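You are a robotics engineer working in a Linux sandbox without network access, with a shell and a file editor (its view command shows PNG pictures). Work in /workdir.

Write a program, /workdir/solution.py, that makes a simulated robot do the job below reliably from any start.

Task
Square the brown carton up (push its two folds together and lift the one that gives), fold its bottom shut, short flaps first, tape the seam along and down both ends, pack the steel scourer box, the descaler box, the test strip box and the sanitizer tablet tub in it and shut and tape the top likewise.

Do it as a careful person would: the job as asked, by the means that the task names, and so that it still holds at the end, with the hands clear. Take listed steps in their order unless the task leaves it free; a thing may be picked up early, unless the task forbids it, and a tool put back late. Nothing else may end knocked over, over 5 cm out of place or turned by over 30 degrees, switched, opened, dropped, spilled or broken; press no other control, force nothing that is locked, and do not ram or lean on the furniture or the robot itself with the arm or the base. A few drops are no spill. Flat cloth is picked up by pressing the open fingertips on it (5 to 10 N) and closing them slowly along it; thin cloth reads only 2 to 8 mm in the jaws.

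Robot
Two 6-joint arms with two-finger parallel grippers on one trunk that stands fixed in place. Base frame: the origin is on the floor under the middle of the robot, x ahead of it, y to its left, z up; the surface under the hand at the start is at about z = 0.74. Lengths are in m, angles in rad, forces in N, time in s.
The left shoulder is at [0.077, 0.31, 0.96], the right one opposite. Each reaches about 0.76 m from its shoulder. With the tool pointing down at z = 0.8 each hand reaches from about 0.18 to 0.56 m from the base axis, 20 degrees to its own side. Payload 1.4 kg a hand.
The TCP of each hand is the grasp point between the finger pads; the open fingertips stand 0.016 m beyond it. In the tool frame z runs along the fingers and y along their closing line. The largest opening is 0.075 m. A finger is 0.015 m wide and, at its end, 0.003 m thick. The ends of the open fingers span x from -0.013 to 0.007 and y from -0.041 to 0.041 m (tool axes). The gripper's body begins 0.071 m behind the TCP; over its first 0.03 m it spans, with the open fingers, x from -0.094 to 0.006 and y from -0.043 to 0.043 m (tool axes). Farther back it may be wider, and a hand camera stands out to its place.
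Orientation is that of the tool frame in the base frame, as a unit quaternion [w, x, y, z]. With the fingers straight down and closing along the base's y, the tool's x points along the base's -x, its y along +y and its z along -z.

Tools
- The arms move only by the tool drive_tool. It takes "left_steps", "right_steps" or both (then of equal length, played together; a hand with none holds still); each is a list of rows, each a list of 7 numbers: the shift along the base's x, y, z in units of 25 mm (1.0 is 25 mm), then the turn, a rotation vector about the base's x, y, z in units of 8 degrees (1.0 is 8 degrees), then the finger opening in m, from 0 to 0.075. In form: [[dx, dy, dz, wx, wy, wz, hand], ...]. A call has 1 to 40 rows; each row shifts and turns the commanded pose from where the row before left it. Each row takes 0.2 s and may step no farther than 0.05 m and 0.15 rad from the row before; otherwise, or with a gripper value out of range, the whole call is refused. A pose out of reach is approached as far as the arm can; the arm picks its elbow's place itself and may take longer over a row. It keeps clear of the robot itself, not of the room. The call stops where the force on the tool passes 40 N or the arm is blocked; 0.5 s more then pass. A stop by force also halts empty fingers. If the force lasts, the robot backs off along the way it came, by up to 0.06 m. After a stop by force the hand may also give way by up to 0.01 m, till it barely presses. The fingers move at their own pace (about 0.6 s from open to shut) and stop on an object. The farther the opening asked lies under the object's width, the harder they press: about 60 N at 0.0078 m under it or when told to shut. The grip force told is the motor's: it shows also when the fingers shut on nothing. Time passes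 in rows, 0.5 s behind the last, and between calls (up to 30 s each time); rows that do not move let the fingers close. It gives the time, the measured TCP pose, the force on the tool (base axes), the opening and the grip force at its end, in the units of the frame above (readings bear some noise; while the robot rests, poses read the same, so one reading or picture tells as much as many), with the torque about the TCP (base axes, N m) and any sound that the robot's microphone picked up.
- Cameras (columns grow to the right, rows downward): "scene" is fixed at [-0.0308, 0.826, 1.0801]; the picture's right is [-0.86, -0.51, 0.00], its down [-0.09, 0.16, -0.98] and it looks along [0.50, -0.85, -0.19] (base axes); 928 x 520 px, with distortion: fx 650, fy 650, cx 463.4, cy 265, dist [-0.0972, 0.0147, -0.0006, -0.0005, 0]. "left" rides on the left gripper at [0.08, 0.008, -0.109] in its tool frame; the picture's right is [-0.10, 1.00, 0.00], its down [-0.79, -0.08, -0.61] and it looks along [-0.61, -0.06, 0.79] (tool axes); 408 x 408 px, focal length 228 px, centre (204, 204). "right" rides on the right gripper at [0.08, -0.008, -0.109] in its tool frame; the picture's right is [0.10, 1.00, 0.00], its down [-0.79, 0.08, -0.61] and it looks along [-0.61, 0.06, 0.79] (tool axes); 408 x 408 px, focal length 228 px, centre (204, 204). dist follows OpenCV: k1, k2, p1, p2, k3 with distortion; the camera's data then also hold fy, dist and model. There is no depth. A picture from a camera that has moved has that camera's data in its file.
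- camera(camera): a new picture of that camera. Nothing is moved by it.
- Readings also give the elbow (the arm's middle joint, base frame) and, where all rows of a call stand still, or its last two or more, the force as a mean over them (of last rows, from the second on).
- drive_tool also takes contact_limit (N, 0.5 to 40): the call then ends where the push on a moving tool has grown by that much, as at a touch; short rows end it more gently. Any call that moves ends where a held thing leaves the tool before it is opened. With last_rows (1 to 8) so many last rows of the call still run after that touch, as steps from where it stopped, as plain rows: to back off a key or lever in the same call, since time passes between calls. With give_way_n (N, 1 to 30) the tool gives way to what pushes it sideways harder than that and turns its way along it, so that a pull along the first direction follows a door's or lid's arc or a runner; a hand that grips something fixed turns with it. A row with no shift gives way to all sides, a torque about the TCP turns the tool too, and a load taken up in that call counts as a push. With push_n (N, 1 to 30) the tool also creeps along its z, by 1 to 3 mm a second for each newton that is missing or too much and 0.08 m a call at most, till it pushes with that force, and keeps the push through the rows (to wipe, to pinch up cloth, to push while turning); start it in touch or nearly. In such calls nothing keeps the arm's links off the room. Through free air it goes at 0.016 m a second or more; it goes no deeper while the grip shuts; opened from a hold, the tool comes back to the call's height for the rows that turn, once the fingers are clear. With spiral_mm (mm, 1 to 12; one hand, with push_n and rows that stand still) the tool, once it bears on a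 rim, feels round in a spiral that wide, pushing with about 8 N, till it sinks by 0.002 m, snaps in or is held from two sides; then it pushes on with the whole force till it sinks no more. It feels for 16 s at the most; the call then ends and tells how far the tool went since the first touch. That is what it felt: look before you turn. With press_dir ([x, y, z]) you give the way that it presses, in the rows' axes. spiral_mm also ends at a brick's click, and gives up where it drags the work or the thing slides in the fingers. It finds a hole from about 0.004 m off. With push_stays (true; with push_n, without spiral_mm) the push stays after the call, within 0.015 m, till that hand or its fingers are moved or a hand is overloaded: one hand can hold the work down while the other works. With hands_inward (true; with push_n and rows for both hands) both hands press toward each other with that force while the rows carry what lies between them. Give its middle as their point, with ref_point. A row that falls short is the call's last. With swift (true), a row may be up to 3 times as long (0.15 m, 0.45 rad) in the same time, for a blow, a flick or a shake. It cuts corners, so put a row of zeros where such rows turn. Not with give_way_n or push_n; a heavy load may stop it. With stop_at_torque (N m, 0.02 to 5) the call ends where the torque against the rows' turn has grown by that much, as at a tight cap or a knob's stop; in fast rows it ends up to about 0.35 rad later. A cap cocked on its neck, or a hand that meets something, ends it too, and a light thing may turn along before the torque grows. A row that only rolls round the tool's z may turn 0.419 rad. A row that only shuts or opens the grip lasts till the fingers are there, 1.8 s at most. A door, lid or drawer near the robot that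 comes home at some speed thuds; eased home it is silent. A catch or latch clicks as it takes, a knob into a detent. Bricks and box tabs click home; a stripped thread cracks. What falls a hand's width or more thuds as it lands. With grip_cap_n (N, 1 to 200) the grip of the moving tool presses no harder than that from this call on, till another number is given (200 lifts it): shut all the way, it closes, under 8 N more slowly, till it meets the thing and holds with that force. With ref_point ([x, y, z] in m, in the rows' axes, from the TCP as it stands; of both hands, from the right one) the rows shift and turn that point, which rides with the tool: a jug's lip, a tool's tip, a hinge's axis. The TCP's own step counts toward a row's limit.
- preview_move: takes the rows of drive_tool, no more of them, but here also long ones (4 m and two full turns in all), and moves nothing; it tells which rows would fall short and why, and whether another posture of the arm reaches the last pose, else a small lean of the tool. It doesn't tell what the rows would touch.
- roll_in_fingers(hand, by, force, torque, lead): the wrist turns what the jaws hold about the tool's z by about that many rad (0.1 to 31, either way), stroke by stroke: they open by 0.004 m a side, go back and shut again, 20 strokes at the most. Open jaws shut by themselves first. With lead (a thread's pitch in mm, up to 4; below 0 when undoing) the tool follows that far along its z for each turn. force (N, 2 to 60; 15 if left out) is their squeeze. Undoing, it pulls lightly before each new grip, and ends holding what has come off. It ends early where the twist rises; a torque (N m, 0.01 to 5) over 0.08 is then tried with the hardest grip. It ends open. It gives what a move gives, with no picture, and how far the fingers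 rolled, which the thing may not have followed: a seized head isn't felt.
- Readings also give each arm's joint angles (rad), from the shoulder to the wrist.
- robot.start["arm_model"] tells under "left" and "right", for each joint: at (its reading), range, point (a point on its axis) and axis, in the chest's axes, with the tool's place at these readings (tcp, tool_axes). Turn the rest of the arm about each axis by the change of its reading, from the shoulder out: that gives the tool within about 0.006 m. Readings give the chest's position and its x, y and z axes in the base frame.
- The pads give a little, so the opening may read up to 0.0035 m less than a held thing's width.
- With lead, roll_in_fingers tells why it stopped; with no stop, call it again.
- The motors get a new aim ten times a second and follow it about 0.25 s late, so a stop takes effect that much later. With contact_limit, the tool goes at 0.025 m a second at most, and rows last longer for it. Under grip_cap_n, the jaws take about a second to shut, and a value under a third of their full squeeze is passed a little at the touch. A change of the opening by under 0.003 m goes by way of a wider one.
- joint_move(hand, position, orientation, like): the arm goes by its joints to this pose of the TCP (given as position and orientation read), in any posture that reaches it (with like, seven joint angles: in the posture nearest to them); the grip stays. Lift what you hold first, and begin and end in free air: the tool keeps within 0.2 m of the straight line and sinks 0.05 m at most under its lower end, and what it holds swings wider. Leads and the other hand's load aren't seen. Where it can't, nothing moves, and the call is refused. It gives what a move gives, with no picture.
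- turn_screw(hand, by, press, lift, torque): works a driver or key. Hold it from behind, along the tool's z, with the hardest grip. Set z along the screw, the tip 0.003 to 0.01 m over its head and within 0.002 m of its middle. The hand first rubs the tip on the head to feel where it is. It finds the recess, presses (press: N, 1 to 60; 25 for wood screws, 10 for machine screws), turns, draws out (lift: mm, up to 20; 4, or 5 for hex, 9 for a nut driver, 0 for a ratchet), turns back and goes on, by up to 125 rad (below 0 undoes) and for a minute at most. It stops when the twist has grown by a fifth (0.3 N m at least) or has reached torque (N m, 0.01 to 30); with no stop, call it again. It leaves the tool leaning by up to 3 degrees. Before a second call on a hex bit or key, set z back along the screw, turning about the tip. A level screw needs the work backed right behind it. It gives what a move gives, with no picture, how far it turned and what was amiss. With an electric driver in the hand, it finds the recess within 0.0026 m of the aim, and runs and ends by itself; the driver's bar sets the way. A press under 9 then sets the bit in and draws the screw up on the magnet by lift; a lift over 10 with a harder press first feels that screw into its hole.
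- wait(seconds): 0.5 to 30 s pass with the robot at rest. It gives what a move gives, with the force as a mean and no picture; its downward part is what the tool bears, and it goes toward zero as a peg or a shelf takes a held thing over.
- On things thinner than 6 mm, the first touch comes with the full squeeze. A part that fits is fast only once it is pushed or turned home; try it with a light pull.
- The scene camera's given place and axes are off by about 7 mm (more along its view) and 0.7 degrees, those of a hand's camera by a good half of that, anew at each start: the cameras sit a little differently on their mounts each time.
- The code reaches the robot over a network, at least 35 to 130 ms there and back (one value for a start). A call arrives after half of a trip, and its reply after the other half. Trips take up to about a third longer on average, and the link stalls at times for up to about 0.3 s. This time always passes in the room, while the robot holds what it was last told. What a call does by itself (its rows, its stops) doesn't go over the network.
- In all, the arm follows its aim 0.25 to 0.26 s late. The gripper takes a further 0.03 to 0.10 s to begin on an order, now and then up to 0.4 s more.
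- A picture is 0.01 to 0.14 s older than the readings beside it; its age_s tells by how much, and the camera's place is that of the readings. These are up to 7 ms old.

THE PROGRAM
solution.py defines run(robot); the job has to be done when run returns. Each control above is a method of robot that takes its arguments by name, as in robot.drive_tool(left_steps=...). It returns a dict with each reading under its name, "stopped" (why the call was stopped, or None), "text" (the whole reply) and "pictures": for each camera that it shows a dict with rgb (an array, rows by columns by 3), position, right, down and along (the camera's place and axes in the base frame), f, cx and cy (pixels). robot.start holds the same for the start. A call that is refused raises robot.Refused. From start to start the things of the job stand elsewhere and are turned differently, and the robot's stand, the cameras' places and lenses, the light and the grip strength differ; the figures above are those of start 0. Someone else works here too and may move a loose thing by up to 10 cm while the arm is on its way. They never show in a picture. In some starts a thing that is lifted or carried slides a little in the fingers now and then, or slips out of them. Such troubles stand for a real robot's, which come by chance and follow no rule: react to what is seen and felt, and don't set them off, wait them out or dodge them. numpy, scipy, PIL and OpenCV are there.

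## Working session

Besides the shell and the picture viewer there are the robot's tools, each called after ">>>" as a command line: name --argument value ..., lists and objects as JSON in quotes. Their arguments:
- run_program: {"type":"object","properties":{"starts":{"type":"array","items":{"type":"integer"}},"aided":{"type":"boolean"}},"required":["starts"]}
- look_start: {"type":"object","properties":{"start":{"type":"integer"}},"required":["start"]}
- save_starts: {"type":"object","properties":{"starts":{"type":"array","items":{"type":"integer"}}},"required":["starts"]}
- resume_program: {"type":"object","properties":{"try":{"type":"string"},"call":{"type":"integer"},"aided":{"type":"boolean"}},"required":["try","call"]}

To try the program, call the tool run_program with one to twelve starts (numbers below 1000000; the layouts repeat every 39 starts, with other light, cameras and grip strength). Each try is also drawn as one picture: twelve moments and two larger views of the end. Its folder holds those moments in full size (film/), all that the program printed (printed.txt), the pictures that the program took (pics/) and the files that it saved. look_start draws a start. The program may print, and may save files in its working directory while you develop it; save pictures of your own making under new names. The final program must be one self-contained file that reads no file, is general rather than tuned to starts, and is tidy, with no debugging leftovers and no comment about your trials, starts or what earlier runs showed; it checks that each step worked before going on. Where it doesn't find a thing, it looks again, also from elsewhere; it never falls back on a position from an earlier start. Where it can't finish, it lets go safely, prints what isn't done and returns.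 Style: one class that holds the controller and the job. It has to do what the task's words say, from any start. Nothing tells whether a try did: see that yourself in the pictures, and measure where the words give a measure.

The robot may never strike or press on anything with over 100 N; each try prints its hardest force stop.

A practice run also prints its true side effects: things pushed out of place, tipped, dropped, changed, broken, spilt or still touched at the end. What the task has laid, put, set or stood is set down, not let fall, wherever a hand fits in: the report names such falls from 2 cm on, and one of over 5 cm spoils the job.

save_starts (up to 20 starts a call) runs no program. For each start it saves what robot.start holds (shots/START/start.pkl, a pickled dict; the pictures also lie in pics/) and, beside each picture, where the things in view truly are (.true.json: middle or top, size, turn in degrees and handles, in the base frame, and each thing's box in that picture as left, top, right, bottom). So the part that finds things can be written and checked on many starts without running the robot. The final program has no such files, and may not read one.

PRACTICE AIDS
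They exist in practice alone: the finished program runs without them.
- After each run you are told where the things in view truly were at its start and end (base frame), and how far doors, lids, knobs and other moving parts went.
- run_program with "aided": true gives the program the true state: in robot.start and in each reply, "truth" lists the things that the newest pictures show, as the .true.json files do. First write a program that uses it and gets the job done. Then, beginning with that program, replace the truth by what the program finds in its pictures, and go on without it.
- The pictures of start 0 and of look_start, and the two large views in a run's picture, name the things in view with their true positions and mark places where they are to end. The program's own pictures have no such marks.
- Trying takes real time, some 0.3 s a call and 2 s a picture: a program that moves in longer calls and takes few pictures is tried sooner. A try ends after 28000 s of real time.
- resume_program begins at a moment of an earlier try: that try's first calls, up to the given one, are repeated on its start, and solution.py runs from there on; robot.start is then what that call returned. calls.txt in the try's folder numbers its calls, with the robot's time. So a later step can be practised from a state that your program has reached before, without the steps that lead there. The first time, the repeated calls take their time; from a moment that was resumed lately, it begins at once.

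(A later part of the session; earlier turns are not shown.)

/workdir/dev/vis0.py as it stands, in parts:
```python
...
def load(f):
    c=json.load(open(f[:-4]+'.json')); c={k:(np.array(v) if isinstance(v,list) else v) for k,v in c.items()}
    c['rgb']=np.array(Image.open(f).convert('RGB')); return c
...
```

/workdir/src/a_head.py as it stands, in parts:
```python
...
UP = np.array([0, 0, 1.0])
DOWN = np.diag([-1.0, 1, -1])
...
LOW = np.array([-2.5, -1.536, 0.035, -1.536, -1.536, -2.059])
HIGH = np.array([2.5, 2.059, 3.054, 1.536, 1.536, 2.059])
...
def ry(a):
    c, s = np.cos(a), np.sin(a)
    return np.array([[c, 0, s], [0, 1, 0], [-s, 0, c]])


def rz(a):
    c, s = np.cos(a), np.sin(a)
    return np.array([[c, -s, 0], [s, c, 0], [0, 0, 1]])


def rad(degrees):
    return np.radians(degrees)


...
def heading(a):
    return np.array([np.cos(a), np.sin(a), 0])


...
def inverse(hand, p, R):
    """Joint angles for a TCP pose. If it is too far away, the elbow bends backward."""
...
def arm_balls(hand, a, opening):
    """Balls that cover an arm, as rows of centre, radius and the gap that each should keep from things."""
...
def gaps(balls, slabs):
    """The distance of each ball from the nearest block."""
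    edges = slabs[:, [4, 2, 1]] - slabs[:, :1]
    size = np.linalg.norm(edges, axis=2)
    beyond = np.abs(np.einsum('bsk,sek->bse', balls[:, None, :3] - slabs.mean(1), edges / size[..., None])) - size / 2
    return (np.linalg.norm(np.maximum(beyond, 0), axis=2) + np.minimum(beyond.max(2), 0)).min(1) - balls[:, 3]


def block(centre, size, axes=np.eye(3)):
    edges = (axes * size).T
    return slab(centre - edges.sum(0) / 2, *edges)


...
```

>>> resume_program --try "042_start8" --call 144 --aided true

```text
start 8: the program ran to its end; ended at 321 s after 27 calls; force stops 0; side effects: none; picture: runs/044_start8/film.png
truly, at the start (base frame, m): brown carton middle [0.39, -0.165, 0.742], turned -90.0 degrees; steel scourer box middle [0.263, 0.018, 0.762], turned 106.0 degrees; brown carton inside top [0.34, -0.165, 0.828], turned -90.0 degrees; descaler box middle [0.454, 0.034, 0.758], turned -130.0 degrees; test strip box middle [0.321, 0.119, 0.753], turned -21.0 degrees; sanitizer tablet tub middle [0.557, 0.027, 0.762], turned -147.0 degrees; brown carton front bottom flap middle [0.291, -0.165, 0.742], turned to 0.0 degrees (shut 90.0, open 0.0); brown carton left bottom flap middle [0.295, -0.13, 0.749], turned to 0.0 degrees (shut 90.0, open 0.0); brown carton back bottom flap middle [0.291, -0.335, 0.752], turned to 0.0 degrees (shut 90.0, open 0.0); brown carton left wall middle [0.39, -0.13, 0.749], turned to 2.0 degrees (shut 90.0, open 0.0); brown carton back wall middle [0.39, -0.335, 0.752], turned to 178.0 degrees (shut 90.0, open 0.0); brown carton front top flap middle [0.489, -0.165, 0.742], turned to 0.0 degrees (shut 90.0, open 0.0); brown carton left top flap middle [0.485, -0.13, 0.749], turned to 0.0 degrees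 (shut 90.0, open 0.0); brown carton back top flap middle [0.489, -0.335, 0.752], turned to 0.0 degrees (shut 90.0, open 0.0); blue tea towel middle [0.382, 0.302, 0.764], its own corners [[0.32, 0.398, 0.742], [0.338, 0.267, 0.741], [0.362, 0.2, 0.742], [0.518, 0.381, 0.742]], 27% lying open; red tape gun middle [0.399, -0.54, 0.769], turned 0.0 degrees
truly, at the end (base frame, m): brown carton middle [0.325, -0.276, 0.881], turned -71.0 degrees; steel scourer box middle [0.263, 0.018, 0.762], turned 106.0 degrees; brown carton inside top [0.407, -0.248, 0.931], turned -71.0 degrees; descaler box middle [0.454, 0.034, 0.758], turned -130.0 degrees; sanitizer tablet tub middle [0.557, 0.027, 0.762], turned -147.0 degrees; brown carton left wall middle [0.37, -0.135, 0.881], turned to 87.7 degrees (shut 90.0, open 0.0); brown carton left bottom flap middle [0.382, -0.176, 0.928], turned to 96.8 degrees (shut 90.0, open 0.0); brown carton left top flap middle [0.37, -0.135, 0.787], turned to -0.0 degrees (shut 90.0, open 0.0); brown carton right wall middle [0.448, -0.366, 0.881], turned to 87.7 degrees (shut 90.0, open 0.0); brown carton right bottom flap middle [0.435, -0.325, 0.932], turned to 92.0 degrees (shut 90.0, open 0.0); brown carton front bottom flap middle [0.366, -0.262, 0.937], turned to 90.2 degrees (shut 90.0, open 0.0); brown carton back bottom flap middle [0.451, -0.24, 0.937], turned to 90.2 degrees (shut 90.0, open 0.0); brown carton back wall middle [0.492, -0.226, 0.881], turned to 92.3 degrees (shut 90.0, open 0.0); brown carton right top flap middle [0.448, -0.366, 0.787], turned to 0.0 degrees (shut 90.0, open 0.0); brown carton front top flap middle [0.326, -0.275, 0.783], turned to 0.4 degrees (shut 90.0, open 0.0); brown carton back top flap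 middle [0.491, -0.226, 0.783], turned to 1.2 degrees (shut 90.0, open 0.0)
truly, parts that move: brown carton front bottom flap turns from 90 (shut) to 0 (open) degrees: 0 at the start, 0 to 90.4 on the way, 90.2 at the end; brown carton left bottom flap turns from 90 (shut) to 0 (open) degrees: 0 at the start, 0 to 97.2 on the way, 96.8 at the end; brown carton back bottom flap turns from 90 (shut) to 0 (open) degrees: 0 at the start, 0 to 90.3 on the way, 90.2 at the end; brown carton left wall turns from 90 (shut) to 0 (open) degrees: 2 at the start, 2 to 87.7 on the way, 87.7 at the end; brown carton back wall turns from 90 (shut) to 0 (open) degrees: 178 at the start, 92.3 to 178 on the way, 92.3 at the end; brown carton front top flap turns from 90 (shut) to 0 (open) degrees: 0 at the start, 0 to 0.8 on the way, 0.4 at the end; brown carton left top flap turns from 90 (shut) to 0 (open) degrees: 0 at the start, 0 to 0 on the way, -0 at the end; brown carton back top flap turns from 90 (shut) to 0 (open) degrees: 0 at the start, 0 to 1.2 on the way, 1.2 at the end
145 (-0.16, -0.08, 0, 0) [ 1. -2. -1.] 146 (-0.1365, -0.08, 0, 0) [-5.  2.  3.]    T r[0.435, -0.355, 0.881] l[0.364, -0.122, 0.881] -73.0 90 gun [0.45, -0.408, 1.004] [[0.444, -0.385, 1.096]] -79.0 90
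149 (-0.1365, -0.06, 6.5, 0) [ 3.  2. -5.]    T l[0.363, -0.121, 0.882] -71.0 90 gun [0.451, -0.407, 1.017] [[0.445, -0.385, 1.109]] -80.0 90
  >> 151 None ['heard: rip']
151 (-0.1365, -0.04, 6.5, 0) [ 4.  1. -5.]    T l[0.363, -0.121, 0.881] -71.0 90 gun [0.451, -0.407, 1.037] [[0.445, -0.385, 1.13]] -81.0 90
  >> 153 None ['heard: rip']
153 (-0.1365, -0.025, 6.5, 0) [ 3.  1. -4.]    T l[0.363, -0.121, 0.881] -71.0 90 gun [0.45, -0.407, 1.054] [[0.444, -0.384, 1.146]] -79.0 90
155 (-0.1365, -0.01, 6.5, 0) [ 5.  0. -2.]    T l[0.363, -0.122, 0.881] -71.0 90 gun [0.449, -0.406, 1.071] [[0.443, -0.384, 1.163]] -77.0 90
157 (-0.1365, 0.005, 6.5, 0) [ 8.  0. -0.]    T l[0.363, -0.123, 0.879] -71.0 90 gun [0.447, -0.404, 1.088] [[0.441, -0.382, 1.18]] -74.0 90
159 (-0.1365, 0.015, 6.5, 0) [10. -0.  0.]    T r[0.442, -0.35, 0.926] l[0.363, -0.124, 0.878] -71.0 91 gun [0.447, -0.403, 1.098] [[0.441, -0.382, 1.19]] -74.0 90
161 (-0.1365, 0.025, 6.5, 0) [12. -0.  3.]    T r[0.441, -0.348, 0.937] l[0.364, -0.125, 0.878] -71.0 91 gun [0.446, -0.401, 1.11] [[0.439, -0.38, 1.202]] -70.0 90
  >> 163 None ['heard: rip']
163 (-0.16, 0.06, 0, 0) [-2.  3.  3.]    T r[0.447, -0.366, 0.881] l[0.369, -0.135, 0.881] -71.0 90 gun [0.452, -0.413, 1.149] [[0.442, -0.381, 1.238]] -72.0 90
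  plan [0. 0. 0. 0. 0. 0. 0. 0. 0. 0. 0. 0.] 0.0
  >> 166 None ['heard: snap']
  plan [-0.   -0.    0.   -0.07 -0.   -0.04  0.    0.   -0.    0.13  0.    0.08] 0.8
  pic 171
```

```bash
cd /workdir
python3 - <<'E'
import pickle
L=pickle.load(open('tmp/lay.pkl','rb'))
print(type(L), list(L.items())[8] if isinstance(L,dict) else L[8])
E
```

```text
<class 'dict'> (8, {'brown carton': {'name': 'brown carton', 'centre': [0.39, -0.165, 0.742], 'size': [0.24, 0.111, 0.004], 'yaw': -90.0, 'tilt': 0, 'foot_top_z': [0.74, 0.743], 'box': [61, 144, 172, 198]}, 'steel scourer box': {'name': 'steel scourer box', 'centre': [0.263, 0.018, 0.762], 'size': [0.095, 0.055, 0.045], 'yaw': 106.0, 'tilt': 0, 'foot_top_z': [0.74, 0.785], 'box': [147, 62, 227, 134]}, 'brown carton inside': {'name': 'brown carton inside', 'top': [0.34, -0.165, 0.828], 'size': [0.228, 0.158], 'yaw': -90.0}, 'descaler box': {'name': 'descaler box', 'centre': [0.454, 0.034, 0.758], 'size': [0.09, 0.05, 0.036], 'yaw': -130.0, 'tilt': 0, 'foot_top_z': [0.74, 0.776], 'box': [184, 178, 238, 226]}, 'test strip box': {'name': 'test strip box', 'centre': [0.321, 0.119, 0.753], 'size': [0.075, 0.04, 0.026], 'yaw': -21.0, 'tilt': 0, 'foot_top_z': [0.74, 0.766], 'box': [237, 100, 281, 158]}, 'sanitizer tablet tub': {'name': 'sanitizer tablet tub', 'centre': [0.557, 0.027, 0.762], 'size': [0.05, 0.05, 0.045], 'yaw': -147.0, 'tilt': 0, 'foot_top_z': [0.74, 0.785], 'box': [200, 227, 224, 257]}, 'brown carton front bottom flap': {'name': 'brown carton front bottom flap', 'centre': [0.291, -0.165, 0.742], 'handles': [[0.256, -0.126, 0.742]], 'moves': 'turns', 'axis': [0.0, 1.0, 0.0], 'pivot': [0.334, -0.165, 0.742], 'now': 0.0, 'shut_open': [90.0, 0.0], 'box': [0, 90, 157, 154]}, 'brown carton left bottom flap': {'name': 'brown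 carton left bottom flap', 'centre': [0.295, -0.13, 0.749], 'handles': [[0.26, -0.157, 0.75]], 'moves': 'turns', 'axis': [0.0, -1.0, 0.03], 'pivot': [0.338, -0.13, 0.749], 'now': 0.0, 'shut_open': [90.0, 0.0], 'box': [39, 93, 157, 158]}, 'brown carton back bottom flap': {'name': 'brown carton back bottom flap', 'centre': [0.291, -0.335, 0.752], 'handles': [[0.256, -0.374, 0.752]], 'moves': 'turns', 'axis': [0.0, -1.0, 0.0], 'pivot': [0.334, -0.335, 0.752], 'now': 0.0, 'shut_open': [90.0, 0.0], 'box': [0, 104, 61, 162]}, 'brown carton left wall': {'name': 'brown carton left wall', 'centre': [0.39, -0.13, 0.749], 'moves': 'turns', 'axis': [-1.0, 0.0, 0.0], 'pivot': [0.39, -0.215, 0.75], 'now': 2.0, 'shut_open': [90.0, 0.0], 'box': [64, 147, 171, 205]}, 'brown carton back wall': {'name': 'brown carton back wall', 'centre': [0.39, -0.335, 0.752], 'moves': 'turns', 'axis': [-1.0, 0.0, 0.0], 'pivot': [0.39, -0.455, 0.75], 'now': 178.0, 'shut_open': [90.0, 0.0], 'box': [0, 155, 90, 213]}, 'brown carton front top flap': {'name': 'brown carton front top flap', 'centre': [0.489, -0.165, 0.742], 'handles': [[0.524, -0.165, 0.742]], 'moves': 'turns', 'axis': [0.0, -1.0, 0.0], 'pivot': [0.446, -0.165, 0.742], 'now': 0.0, 'shut_open': [90.0, 0.0], 'box': [89, 198, 178, 229]}, 'brown carton left top flap': {'name': 'brown carton left top flap', 'centre': [0.485, -0.13, 0.749], 'handles': [[0.52, -0.13, 0.749]], 'moves': 'turns', 'axis': [0.0, 1.0, -0.03], 'pivot': [0.442, -0.13, 0.749], 'now': 0.0, 'shut_open': [90.0, 0.0], 'box': [90, 197, 177, 231]}, 'brown carton back top flap': {'name': 'brown carton back top flap', 'centre': [0.489, -0.335, 0.752], 'handles': [[0.524, -0.335, 0.752]], 'moves': 'turns', 'axis': [0.0, 1.0, 0.0], 'pivot': [0.446, -0.335, 0.752], 'now': 0.0, 'shut_open':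 [90.0, 0.0], 'box': [0, 207, 96, 242]}, 'blue tea towel': {'name': 'blue tea towel', 'centre': [0.382, 0.302, 0.764], 'corners': [[0.362, 0.2, 0.742], [0.499, 0.216, 0.745], [0.518, 0.381, 0.742], [0.284, 0.382, 0.741]], 'top_z': 0.84, 'own_corners': [[0.32, 0.398, 0.742], [0.338, 0.267, 0.741], [0.362, 0.2, 0.742], [0.518, 0.381, 0.742]], 'lies_open': 0.27, 'box': [289, 90, 408, 220]}, 'red tape gun': {'name': 'red tape gun', 'centre': [0.399, -0.54, 0.769], 'size': [0.307, 0.125, 0.058], 'yaw': 0.0, 'tilt': 0, 'foot_top_z': [0.74, 0.798], 'handles': [[0.305, -0.557, 0.769]]}, 'm': array([ 0.39, -0.25]), 'yaw': -90.0})
```

```bash
cd /workdir && cat > tmp/lays.py <<'E'
import pickle,numpy as np,cv2,json,glob
L=pickle.load(open('tmp/lay.pkl','rb'))
S=200; W,H=300,190
O=np.full((H*7,W*6,3),255,np.uint8)
for s in range(39):
    T=dict(L[s]); 
    for f in glob.glob(f'shots/{s}/pics/*.true.json'):
        for t in json.load(open(f))['things']: T.setdefault(t['name'],t)
    o=np.array([s%6*W,s//6*H])
    def px(p): p=np.array(p); return np.int32(o+np.stack([(.6-p[...,1])*S,(.92-p[...,0])*S],-1))
    def rect(c,sz,yaw,col):
        a=np.radians(yaw); R=np.array([[np.cos(a),np.sin(a)],[-np.sin(a),np.cos(a)]])
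        cv2.fillPoly(O,[px(np.array([(-1,-1),(1,-1),(1,1),(-1,1)])*np.array(sz[:2])/2@R+c[:2])],col)
    cv2.rectangle(O,tuple(o),tuple(o+[W,H]),(0,0,0)); rect([.08,0],[.16,1.1],0,(200,200,200))
    rect(T['m'],[.41,.283],T['yaw'],(120,160,200))
    for n,t in T.items():
        if not isinstance(t,dict) or n.startswith('brown'): continue
        col={'steel':(255,0,0),'desca':(0,160,0),'test ':(0,200,220),'sanit':(200,0,200),'red t':(0,0,255)}.get(n[:5],(90,90,90))
        if 'size' in t and 'centre' in t: rect(t['centre'],t['size'],t.get('yaw',0),col)
        elif 'corners' in t: cv2.fillPoly(O,[px(np.array(t['corners']))],(150,150,150))
        if col==(90,90,90) and s in (0,1,2): print(s,n,t.get('centre'),t.get('size'))
    for y in (.3,-.3): cv2.circle(O,tuple(px([.06,y])),4,(0,0,0),-1)
    cv2.putText(O,str(s),tuple(o+[4,16]),0,.5,(0,0,0))
cv2.imwrite('tmp/a.png',O)
E
python3 tmp/lays.py
```

```text
0 blue tea towel [0.482, 0.352, 0.764] None
1 blue tea towel [0.382, 0.352, 0.764] None
2 blue tea towel [0.332, 0.302, 0.764] None
```

View /workdir/tmp/a.png

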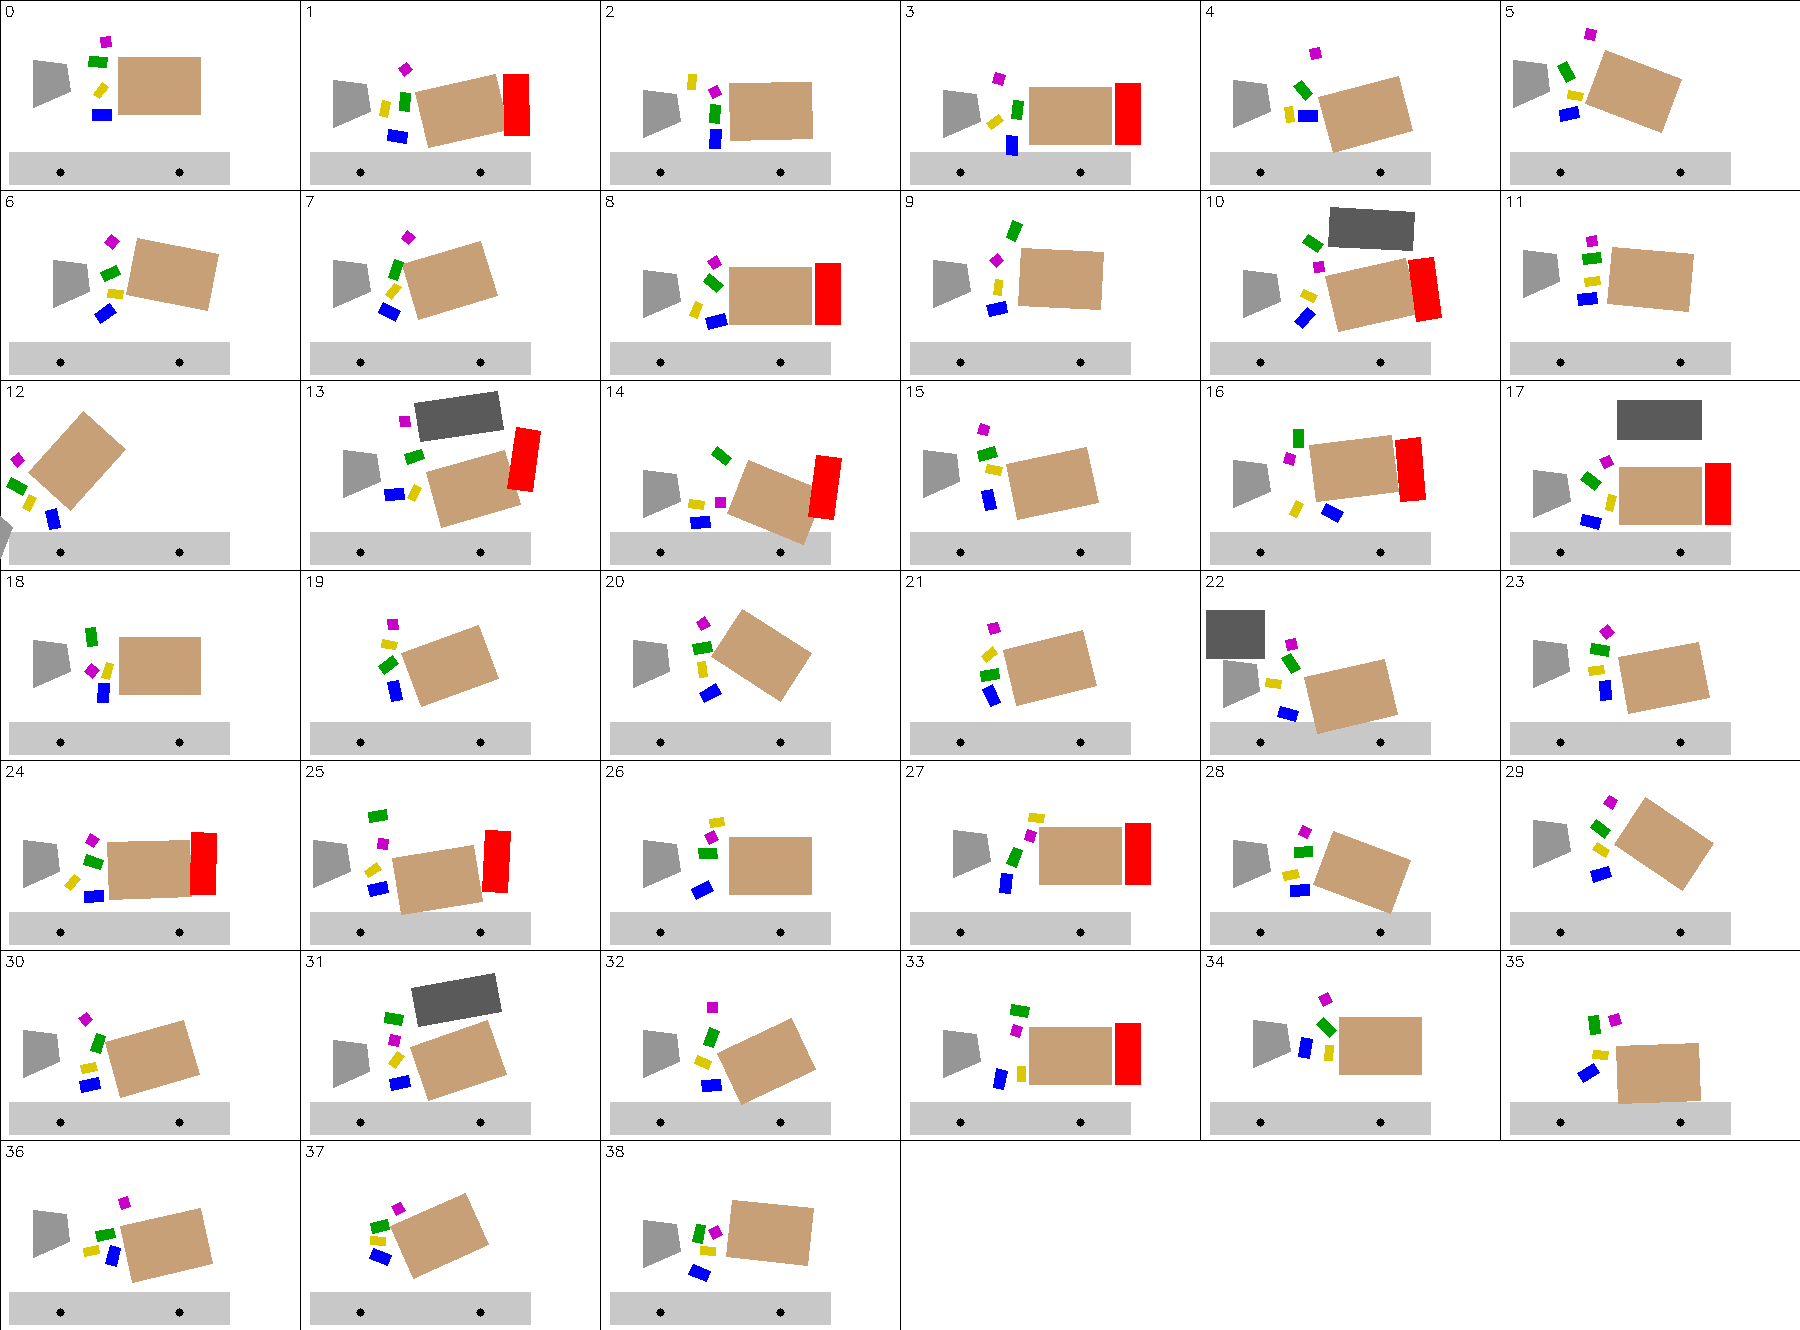

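```bash
cd /workdir && for r in 026 027 030 031; do echo "=== $r"; sed -n '/^RESUME/,$p' runs/${r}_start8/solution.py; done; cat runs/026_start8/printed.txt | tail -22; cat runs/027_start8/printed.txt | tail -30; cat runs/043_start8/pics/217_right.json; python3 - <<'E'
import pickle
d=pickle.load(open('/workdir/shots/8/start.pkl','rb')); print({k:v for k,v in d['pictures']['right'].items() if k!='rgb'})
E
```

```text
=== 026
RESUME=None
def script(j):
    cal(j)
    j.move(right=dict(p=[.52,-.24,.87],R=Ry(-55)@DOWN)); j.snap("right")
    g=A(.399,-.54,.769); G=Rz(0); H=A(-.07,-.017,-.005); T=Ry(-25)@DOWN
    j.move(right=dict(p=g+G@H+[-.02,0,.1],R=G@T,w=.06))
    j.move(right=dict(p=g+G@H),step=.015); j.st('at','right'); j.settle('right'); j.st('at','right')
    j.move(right=dict(w=0),rows=2); j.st('shut','right'); j.snap('right',keys=['gun'])
    j.move(right=dict(p=g+G@H+[0,0,.05]),step=.01)
    G2=Rz(35); g2=g+G@ROLL+[0,-.035,0]-G2@ROLL
    j.move(right=dict(p=g2+G2@H+[0,0,.05],R=G2@T),step=.015)
    j.move(right=dict(p=g2+G2@H),step=.008); j.st('down','right')
    j.move(right=dict(w=.06),rows=2); j.move(right=dict(p=g2+G2@H+[-.02,0,.13])); j.snap('right',keys=['gun']); print(g2)
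    j.ck('gunturned')
    OT=A(.005,-.0375,.016); x=.39
    RL=Rx(-30)@Ry(-22)@DOWN; RR=Rx(20)@DOWN
    j.move(right=dict(p=[x,-.475,.785],R=RR,w=OPEN,at=OT),left=dict(p=[x,-.036,.79],R=RL,w=0,at=TIP))
    j.move(right=dict(p=[x,-.475,.736],at=OT),left=dict(p=[x,-.036,.736],at=TIP),step=.005)
    j.st('touch','right',at=OT); j.st('touch','left',at=TIP)
    j.move(right=dict(F=[0,0,-3],at=OT),left=dict(F=[0,0,-4],at=TIP))
    j.st('touch','right',at=OT); j.st('touch','left',at=TIP)
    z0=.74
    yC=-.455
    for dz in (.005,.008,.011):
        j.move(right=dict(p=[x,yC-.012,z0+dz],at=OT,F=[0,0,0]),step=.005); j.settle('right',within=.0007); j.st('hover','right',at=OT)
        j.move(right=dict(p=[x,yC+.008,z0+dz],at=OT),step=.004); a=j.pose('right',OT)[0]
        j.move(right=dict(F=[0,7,0],at=OT)); b=j.pose('right',OT)[0]; yC=b[1]
        j.move(right=dict(p=[x,yC,z0+dz],F=[0,12,0],at=OT),left=dict(F=[0,-10,-5],at=TIP)); c=j.pose('right',OT)[0]
        j.move(right=dict(p=[x,yC,z0+dz+.012],at=OT),step=.005)
        print('dz',dz,np.round(a-[0,0,z0],4),np.round(b-[0,0,z0],4),np.round(c-[0,0,z0],4),end=' ')
        for F in (14,18,22):
            ok=j.move(right=[dict(F=[0,F,0],at=OT),{},{}],left=dict(F=[0,-F+2,-5],at=TIP))
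            j.robot.camera(camera='right'); T=j.things(); print('%.0fN:%.1f'%(-j.reply['right_wrist_force'][1],180-T['bc back wall']['now']),end=' ')
            if T['bc back wall']['now']<175 or not ok: break
        print(j.robot.n,np.round(j.pose('right',OT)[0]-[0,0,z0],4),np.round(j.pose('left',TIP)[0],4),T['bc back wall']['centre'])
        if not ok: break
        j.move(right=dict(F=[0,3,0],at=OT),left=dict(F=[0,0,-4],at=TIP))
        j.move(right=[dict(p=[x,yC,z0+dz],at=OT),dict(p=[x,yC-.015,z0+dz],at=OT,F=[0,0,0])],step=.01)
=== 027
RESUME=('026_start8','gunturned')
def script(j):
    m=A(.39,-.25,TABLE); yaw=rad(-90); u=heading(yaw); Q=rz(yaw+np.pi/2)
    OT=A(.005,-.0375,.016); RL=Q@Rx(-30)@Ry(-22)@DOWN; RR=Q@Rx(20)@DOWN
    P=lambda s,h: m+s*u+h*UP
    j.move(right=dict(p=P(.222,.045),R=RR,w=OPEN,at=OT),left=dict(p=P(-.214,.05),R=RL,w=0,at=TIP))
    j.move(right=dict(p=P(.222,-.004),at=OT),left=dict(p=P(-.214,-.004),at=TIP),step=.005)
    dz=j.pose('right',OT)[0][2]-TABLE; print(dz)
    j.move(right=dict(p=P(.210,dz+.0115),at=OT),left=dict(F=[0,0,-3],at=TIP),step=.005); j.settle('right',within=.0007)
    j.move(right=dict(p=P(.19,dz+.0115),at=OT),step=.004); j.st('contact','right',at=OT)
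    j.move(right=dict(F=-7*u,at=OT)); c=j.pose('right',OT)[0]; a=j.pose('left',TIP)[0]; a[2]=.736
    B=c-.17*A(*u[:2]*np.cos(.035),.035)
    def fold(th,shift=0,Fr=None,Ft=None):
        t=rad(th); r=np.cos(t)*u+np.sin(t)*UP; tan=-np.sin(t)*u+np.cos(t)*UP
        Ft=(.1+.25*min(th/60,1))/.17 if Ft is None else Ft
        Fr=np.interp(th,[2,10,22,35,50,70],[17,17,13,9,7,5]) if Fr is None else Fr
        F=Ft*tan-Fr*r
        return dict(p=B+.17*r+shift*u,F=F,at=OT),dict(p=a+shift*u+(.012*UP if shift else 0),F=-(F@u)*u*.9-3*UP*(not shift),at=TIP)
    def go(*ws,step=.01,left=True):
        ok=j.move(right=[w[0] for w in ws],**(dict(left=[w[1] for w in ws]) if left else {}),step=step)
        j.snap('right',keys=['back wall']); j.st('','right',at=OT); return ok
    go(fold(2),fold(7),step=.005)
    go(*[fold(t) for t in (12,22,35,50,60,70)])
    go(fold(70,.001),fold(70,.085),fold(80,.085),fold(92,.085))
    j.move(left=[dict(p=a+.06*u+.03*UP,F=[0,0,0],at=TIP),dict(p=a-.08*u+.15*UP,at=TIP)])
    j.ck('ninety')
    for top in (130,145,158):
        go(*[fold(t,.085) for t in np.linspace(100,top,6)],left=False)
        go(*[fold(t,.085,3,1) for t in np.linspace(top,65 if top<140 else 80,8)],left=False)
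        j.move(right=dict(p=j.aimed('right',OT)[0]+.012*u+.01*UP,F=[0,0,0],at=OT)); T=j.snap('right',keys=['back wall'])
        th=180-T['bc back wall']['now']; B=np.array(T['bc back wall']['centre'])+.12*u-.17*(np.cos(rad(th))*u+np.sin(rad(th))*UP)-.085*u-.002*UP
        j.move(right=fold(th,.085,3,0)[0],step=.005); j.move(right=[fold(t,.085)[0] for t in np.linspace(th,95,4)],step=.01)
=== 030
RESUME=('027_start8','ninety')
def script(j):
    u=heading(rad(-90)); OT=A(.005,-.0375,.016); t=rad(90.6)
    B=j.pose('right',OT)[0]-.17*(np.cos(t)*u+np.sin(t)*UP)
    def fold(th,Fr=5,Ft=2,out=0):
        t=rad(th); r=np.cos(t)*u+np.sin(t)*UP; tan=-np.sin(t)*u+np.cos(t)*UP
        return dict(p=B+(.17+out)*r,F=Ft*tan-Fr*r,at=OT)
    def ang():
        j.robot.camera(camera='right'); T=j.things(); return round(180-T['bc back wall']['now'],1),T['bc back wall']['centre']
    j.move(right=[fold(t,7) for t in np.linspace(90,131,5)],step=.015); print(ang())
    for k in range(2): j.robot.wait(seconds=10); print(ang(),j.reply['right_wrist_force'])
    j.move(right=[fold(t,2,.5) for t in np.linspace(125,95,4)],step=.015); print(ang())
    j.move(right=fold(90,0,0,.03),step=.008); print(ang())
    j.robot.wait(seconds=20); print(ang())
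    j.ck('squared')
=== 031
RESUME=('030_start8','squared')
def script(j):
    g=A(.408,-.59,.769); G=Rz(36); n=g+G@A(.125,-.04,0)
    park(j,"right")
    for eye in (n+A(-.06,0,.2),n+A(-.1,-.1,.18)):
        j.move(right=dict(q=aimcam(j,'right',n,eye))); j.snap('right')
    park(j,"right")
    turn90(j,A(.39,-.244),rad(-90),.0885,A(.40,-.23),rad(-75),.142)
    j.snap('left','right','scene',keys=['bc$','flap','wall'])
    j.ck('up')
  pic 2 
at r 4 [ 0.327 -0.557  0.764] e [-2  0  0] [ 0.4  0.5 -0. ] F [-0.4, -0.8, 1.3] w 0.06
at r 9 [ 0.33  -0.559  0.765] e [ 1 -2  1] [-0.  -0.3 -0.3] F [2.2, -2.0, -0.5] w 0.06
shut r 10 [ 0.329 -0.559  0.765] e [ 0 -2  1] [-0.1 -0.1 -0.4] F [2.5, -0.5, -0.3] w 0.0218
  pic 11 red tape gun[0.399, -0.541, 0.769] 0.0 0;
down r 14 [ 0.362 -0.645  0.765] e [ 2 -2  1] [-0.3 -0.3  0.5] F [0.6, 0.0, 2.8] w 0.0218
  pic 17 red tape gun[0.408, -0.59, 0.769] 36.0 0;
[ 0.4084 -0.5897  0.769 ]
CK gunturned 17
touch r 19 [ 0.392 -0.471  0.739] e [2 4 3] [ 0.8 -0.2 -0.2] F [0.6, 1.2, 2.4] w 0.0746
touch l 19 [ 0.388 -0.035  0.741] e [-2  1  5] [-0.4  0.7 -0.2] F [-1.8, 2.5, 7.3] w 0.0
touch r 20 [ 0.393 -0.471  0.737] e [3 4 1] [ 0.7 -0.4 -0.2] F [0.3, -0.4, 5.5] w 0.0746
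touch l 20 [ 0.387 -0.035  0.74 ] e [-3  1  4] [-0.2  0.9 -0.2] F [-2.1, 3.3, 10.8] w 0.0
hover r 24 [ 0.39  -0.467  0.745] e [0 0 0] [ 0.  -0.  -0.4] F [0.6, -0.5, -2.6] w 0.0749
dz 0.005 [ 0.3887 -0.4497  0.0029] [ 0.3886 -0.4447  0.0031] [ 0.3882 -0.4423  0.0029] 14N:2.0 18N:2.0 22N:2.0 34 [ 0.3914 -0.4389  0.0192] [ 0.3867 -0.0426  0.7433] [0.394, -0.33, 0.763]
hover r 42 [ 0.391 -0.457  0.749] e [1 0 1] [ 0.1 -0.  -0. ] F [-0.2, -0.6, -0.5] w 0.0749
dz 0.008 [ 0.3927 -0.4472  0.0058] [ 0.3928 -0.4454  0.0057] [ 0.3913 -0.4443  0.0082] 13N:2.0 17N:2.0 21N:7.5 52 [ 0.3875 -0.44    0.022 ] [ 0.3874 -0.0431  0.7439] [0.393, -0.33, 0.768]
hover r 60 [ 0.389 -0.458  0.752] e [-1  0  1] [ 0.  -0.  -0.1] F [-3.2, 2.1, 0.2] w 0.0749
dz 0.011 [ 0.3918 -0.4483  0.0091] [ 0.3922 -0.4449  0.0088] [ 0.3916 -0.4446  0.0132] 12N:7.0 66 [ 0.3892 -0.4427  0.0241] [ 0.3875 -0.0409  0.7423] [0.394, -0.33, 0.766]
0.0003896378605710016
contact r 26 [ 0.392 -0.447  0.75 ] e [ 2 -7 -2] [-0.7 -0.4 -0.4] F [4.1, -5.3, -0.2] w 0.0749
  pic 29 bc back wall 174.0;
 r 29 [ 0.393 -0.44   0.762] e [ 3  3 -3] [ 0.7 -0.3 -0.1] F [0.0, -15.3, -2.2] w 0.0749
  pic 31 bc back wall 108.5;
 r 31 [ 0.392 -0.334  0.903] e [ 1 -1 -1] [0.2 0.1 0.1] F [1.7, -4.9, 2.3] w 0.0749
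  pic 33 bc back wall 89.4;
 r 33 [ 0.391 -0.353  0.912] e [ 0  1 -2] [ 0.5  0.5 -0.2] F [5.0, -3.9, 4.9] w 0.0749
CK ninety 34
  pic 36 bc back wall 49.4;
 r 36 [ 0.389 -0.248  0.873] e [-2  3 -1] [1.1 0.3 0. ] F [-0.5, 0.6, 5.0] w 0.0744
  pic 38 bc back wall 112.3;
 r 38 [ 0.39  -0.423  0.898] e [0 9 0] [ 1.8  0.6 -0.4] F [-3.3, 0.8, 1.8] w 0.0749
  pic 40 bc back wall 113.6;
  pic 44 bc back wall 45.0;
 r 44 [ 0.389 -0.228  0.84 ] e [-2 -9 -1] [-0.9  0.7  0.2] F [-0.4, -0.1, 6.0] w 0.0749
  pic 46 bc back wall 101.3;
 r 46 [ 0.389 -0.383  0.907] e [-2  6 -4] [0.6 1.2 0.4] F [-3.5, 1.3, -1.5] w 0.0749
  pic 48 bc back wall 101.3;
  pic 52 bc back wall 45.0;
 r 52 [ 0.388 -0.206  0.842] e [ -4 -40  35] [-5.2  0.5 -1. ] F [0.8, -11.8, 28.2] w 0.0744
  pic 54 bc back wall 90.7;
 r 54 [ 0.39  -0.348  0.906] e [-2  5 -4] [ 1.  1. -0.] F [-3.7, 1.6, -1.1] w 0.0749
  pic 56 bc back wall 90.7;
{"position": [0.3829, -0.5453, 1.0223], "right": [0.165, -0.5888, -0.7912], "down": [-0.9576, -0.2878, 0.0143], "along": [-0.2361, 0.7553, -0.6113], "f": 227.7, "cx": 204.0, "cy": 204.0, "age_s": 0.052}{'position': array([ 0.2468, -0.2303,  1.1074]), 'right': array([-0.1054,  0.9944,  0.009 ]), 'down': array([0.7864, 0.0778, 0.6128]), 'along': array([ 0.6087,  0.0716, -0.7902]), 'f': 227.7, 'cx': 204.0, 'cy': 204.0, 'age_s': 0.053}
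```

```bash
cd /workdir && cat > tmp/s3.py <<'E'
exec(open('src/a_head.py').read())
def gunR(d,psi):
    c,s=np.cos(rad(psi)),np.sin(rad(psi)); return np.c_[-c*d-s*UP,-s*d+c*UP,np.cross(UP,d)]
ROLLER=np.array([.1405,-.05,0])
plat=np.array([block([-0.04, 0, 0.7], [0.4, 1.1, 0.41])])
for beta in (10,20,30):
  T=ry(rad(-beta))@DOWN@rz(np.pi); at=T.T@(ROLLER-[-.052,-.017,-.005])
  print('beta',beta)
  for yaw in (-100,-85,-70):
    print('yaw',yaw,' y=-.32 .. -.04')
    for x in (.48,.44,.40,.36,.32):
        row=[]
        for y in np.arange(-.32,-.03,.04):
            d=-heading(rad(yaw)); m=9
            for top in (.939,.858):
              for s,z in ((-.17,-.065),(-.137,.03),(-.05,.05),(.03,.04)):
                best=-9
                for psi in ((75,80,86) if s<-.1 else (65,75,85)):
                    R=gunR(d,psi)@T; a=inverse('right',np.array([x,y,top+z])+s*d-R@at,R)
                    b=arm_balls('right',a,.02)
                    best=max(best,min((a-LOW).min(),(HIGH-a).min(),a[2]-.35,10*gaps(b,plat).min()))
                m=min(m,best)
            row.append(int(np.degrees(m)))
        print('  ',x,*['%4d'%r for r in row])
E
python3 tmp/s3.py
```

```text
beta 10
yaw -100  y=-.32 .. -.04
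   0.48   34   30   26   24   24   26   29   30
   0.44   28   23   19   17   17   19   23   26
   0.4   23   17   14   11   11   13   17   21
   0.36   14   13    9    7    7    9   13   15
   0.32    0    0    0    0    0    0    0    0
yaw -85  y=-.32 .. -.04
   0.48   46   44   39   35   33   32   33   35
   0.44   40   36   31   28   25   24   25   28
   0.4   35   30   25   21   18   17   18   21
   0.36   31   24   19   15   12   11   12   15
   0.32   17   17   15   11    8    7    8   11
yaw -70  y=-.32 .. -.04
   0.48   40   45   47   48   47   45   44   45
   0.44   36   41   41   41   38   36   35   36
   0.4   32   35   36   34   30   28   27   27
   0.36   28   30   32   26   23   20   19   20
   0.32   22   25   26   21   17   14   13   13
beta 20
yaw -100  y=-.32 .. -.04
   0.48   43   39   35   33   34   36   38   29
   0.44   37   32   29   26   27   29   33   31
   0.4   32   27   23   21   21   24   28   27
   0.36   20   19   18   17   17   20   20   20
   0.32   12   12   12   12   12   12   12   11
yaw -85  y=-.32 .. -.04
   0.48   53   52   48   44   42   41   42   45
   0.44   48   45   40   37   34   33   34   37
   0.4   43   39   34   30   27   26   27   31
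   0.36   38   34   28   24   22   21   22   25
   0.32   21   21   21   20   18   17   18   20
yaw -70  y=-.32 .. -.04
   0.48   47   52   53   54   56   54   53   54
   0.44   44   48   49   50   47   45   44   45
   0.4   41   42   43   42   39   37   36   36
   0.36   37   38   39   36   32   30   29   29
   0.32   32   34   35   30   26   24   23   23
beta 30
yaw -100  y=-.32 .. -.04
   0.48   45   43   41   38   33   27   11  -27
   0.44   44   42   39   37   33   27   20   -8
   0.4   42   37   33   31   30   24   17    7
   0.36   30   30   29   27   25   19   12    3
   0.32   27   27   26   22   17   11    4   -4
yaw -85  y=-.32 .. -.04
   0.48   49   48   46   44   43   40   35   21
   0.44   49   46   45   44   42   40   36   31
   0.4   45   43   42   40   38   37   35   30
   0.36   41   39   38   34   32   31   31   27
   0.32   31   31   31   30   27   26   25   21
yaw -70  y=-.32 .. -.04
   0.48   43   46   48   50   48   45   43   35
   0.44   43   46   48   48   46   45   44   42
   0.4   42   45   46   45   44   44   43   41
   0.36   39   42   41   41   41   40   39   39
   0.32   34   35   36   37   36   33   33   33
```

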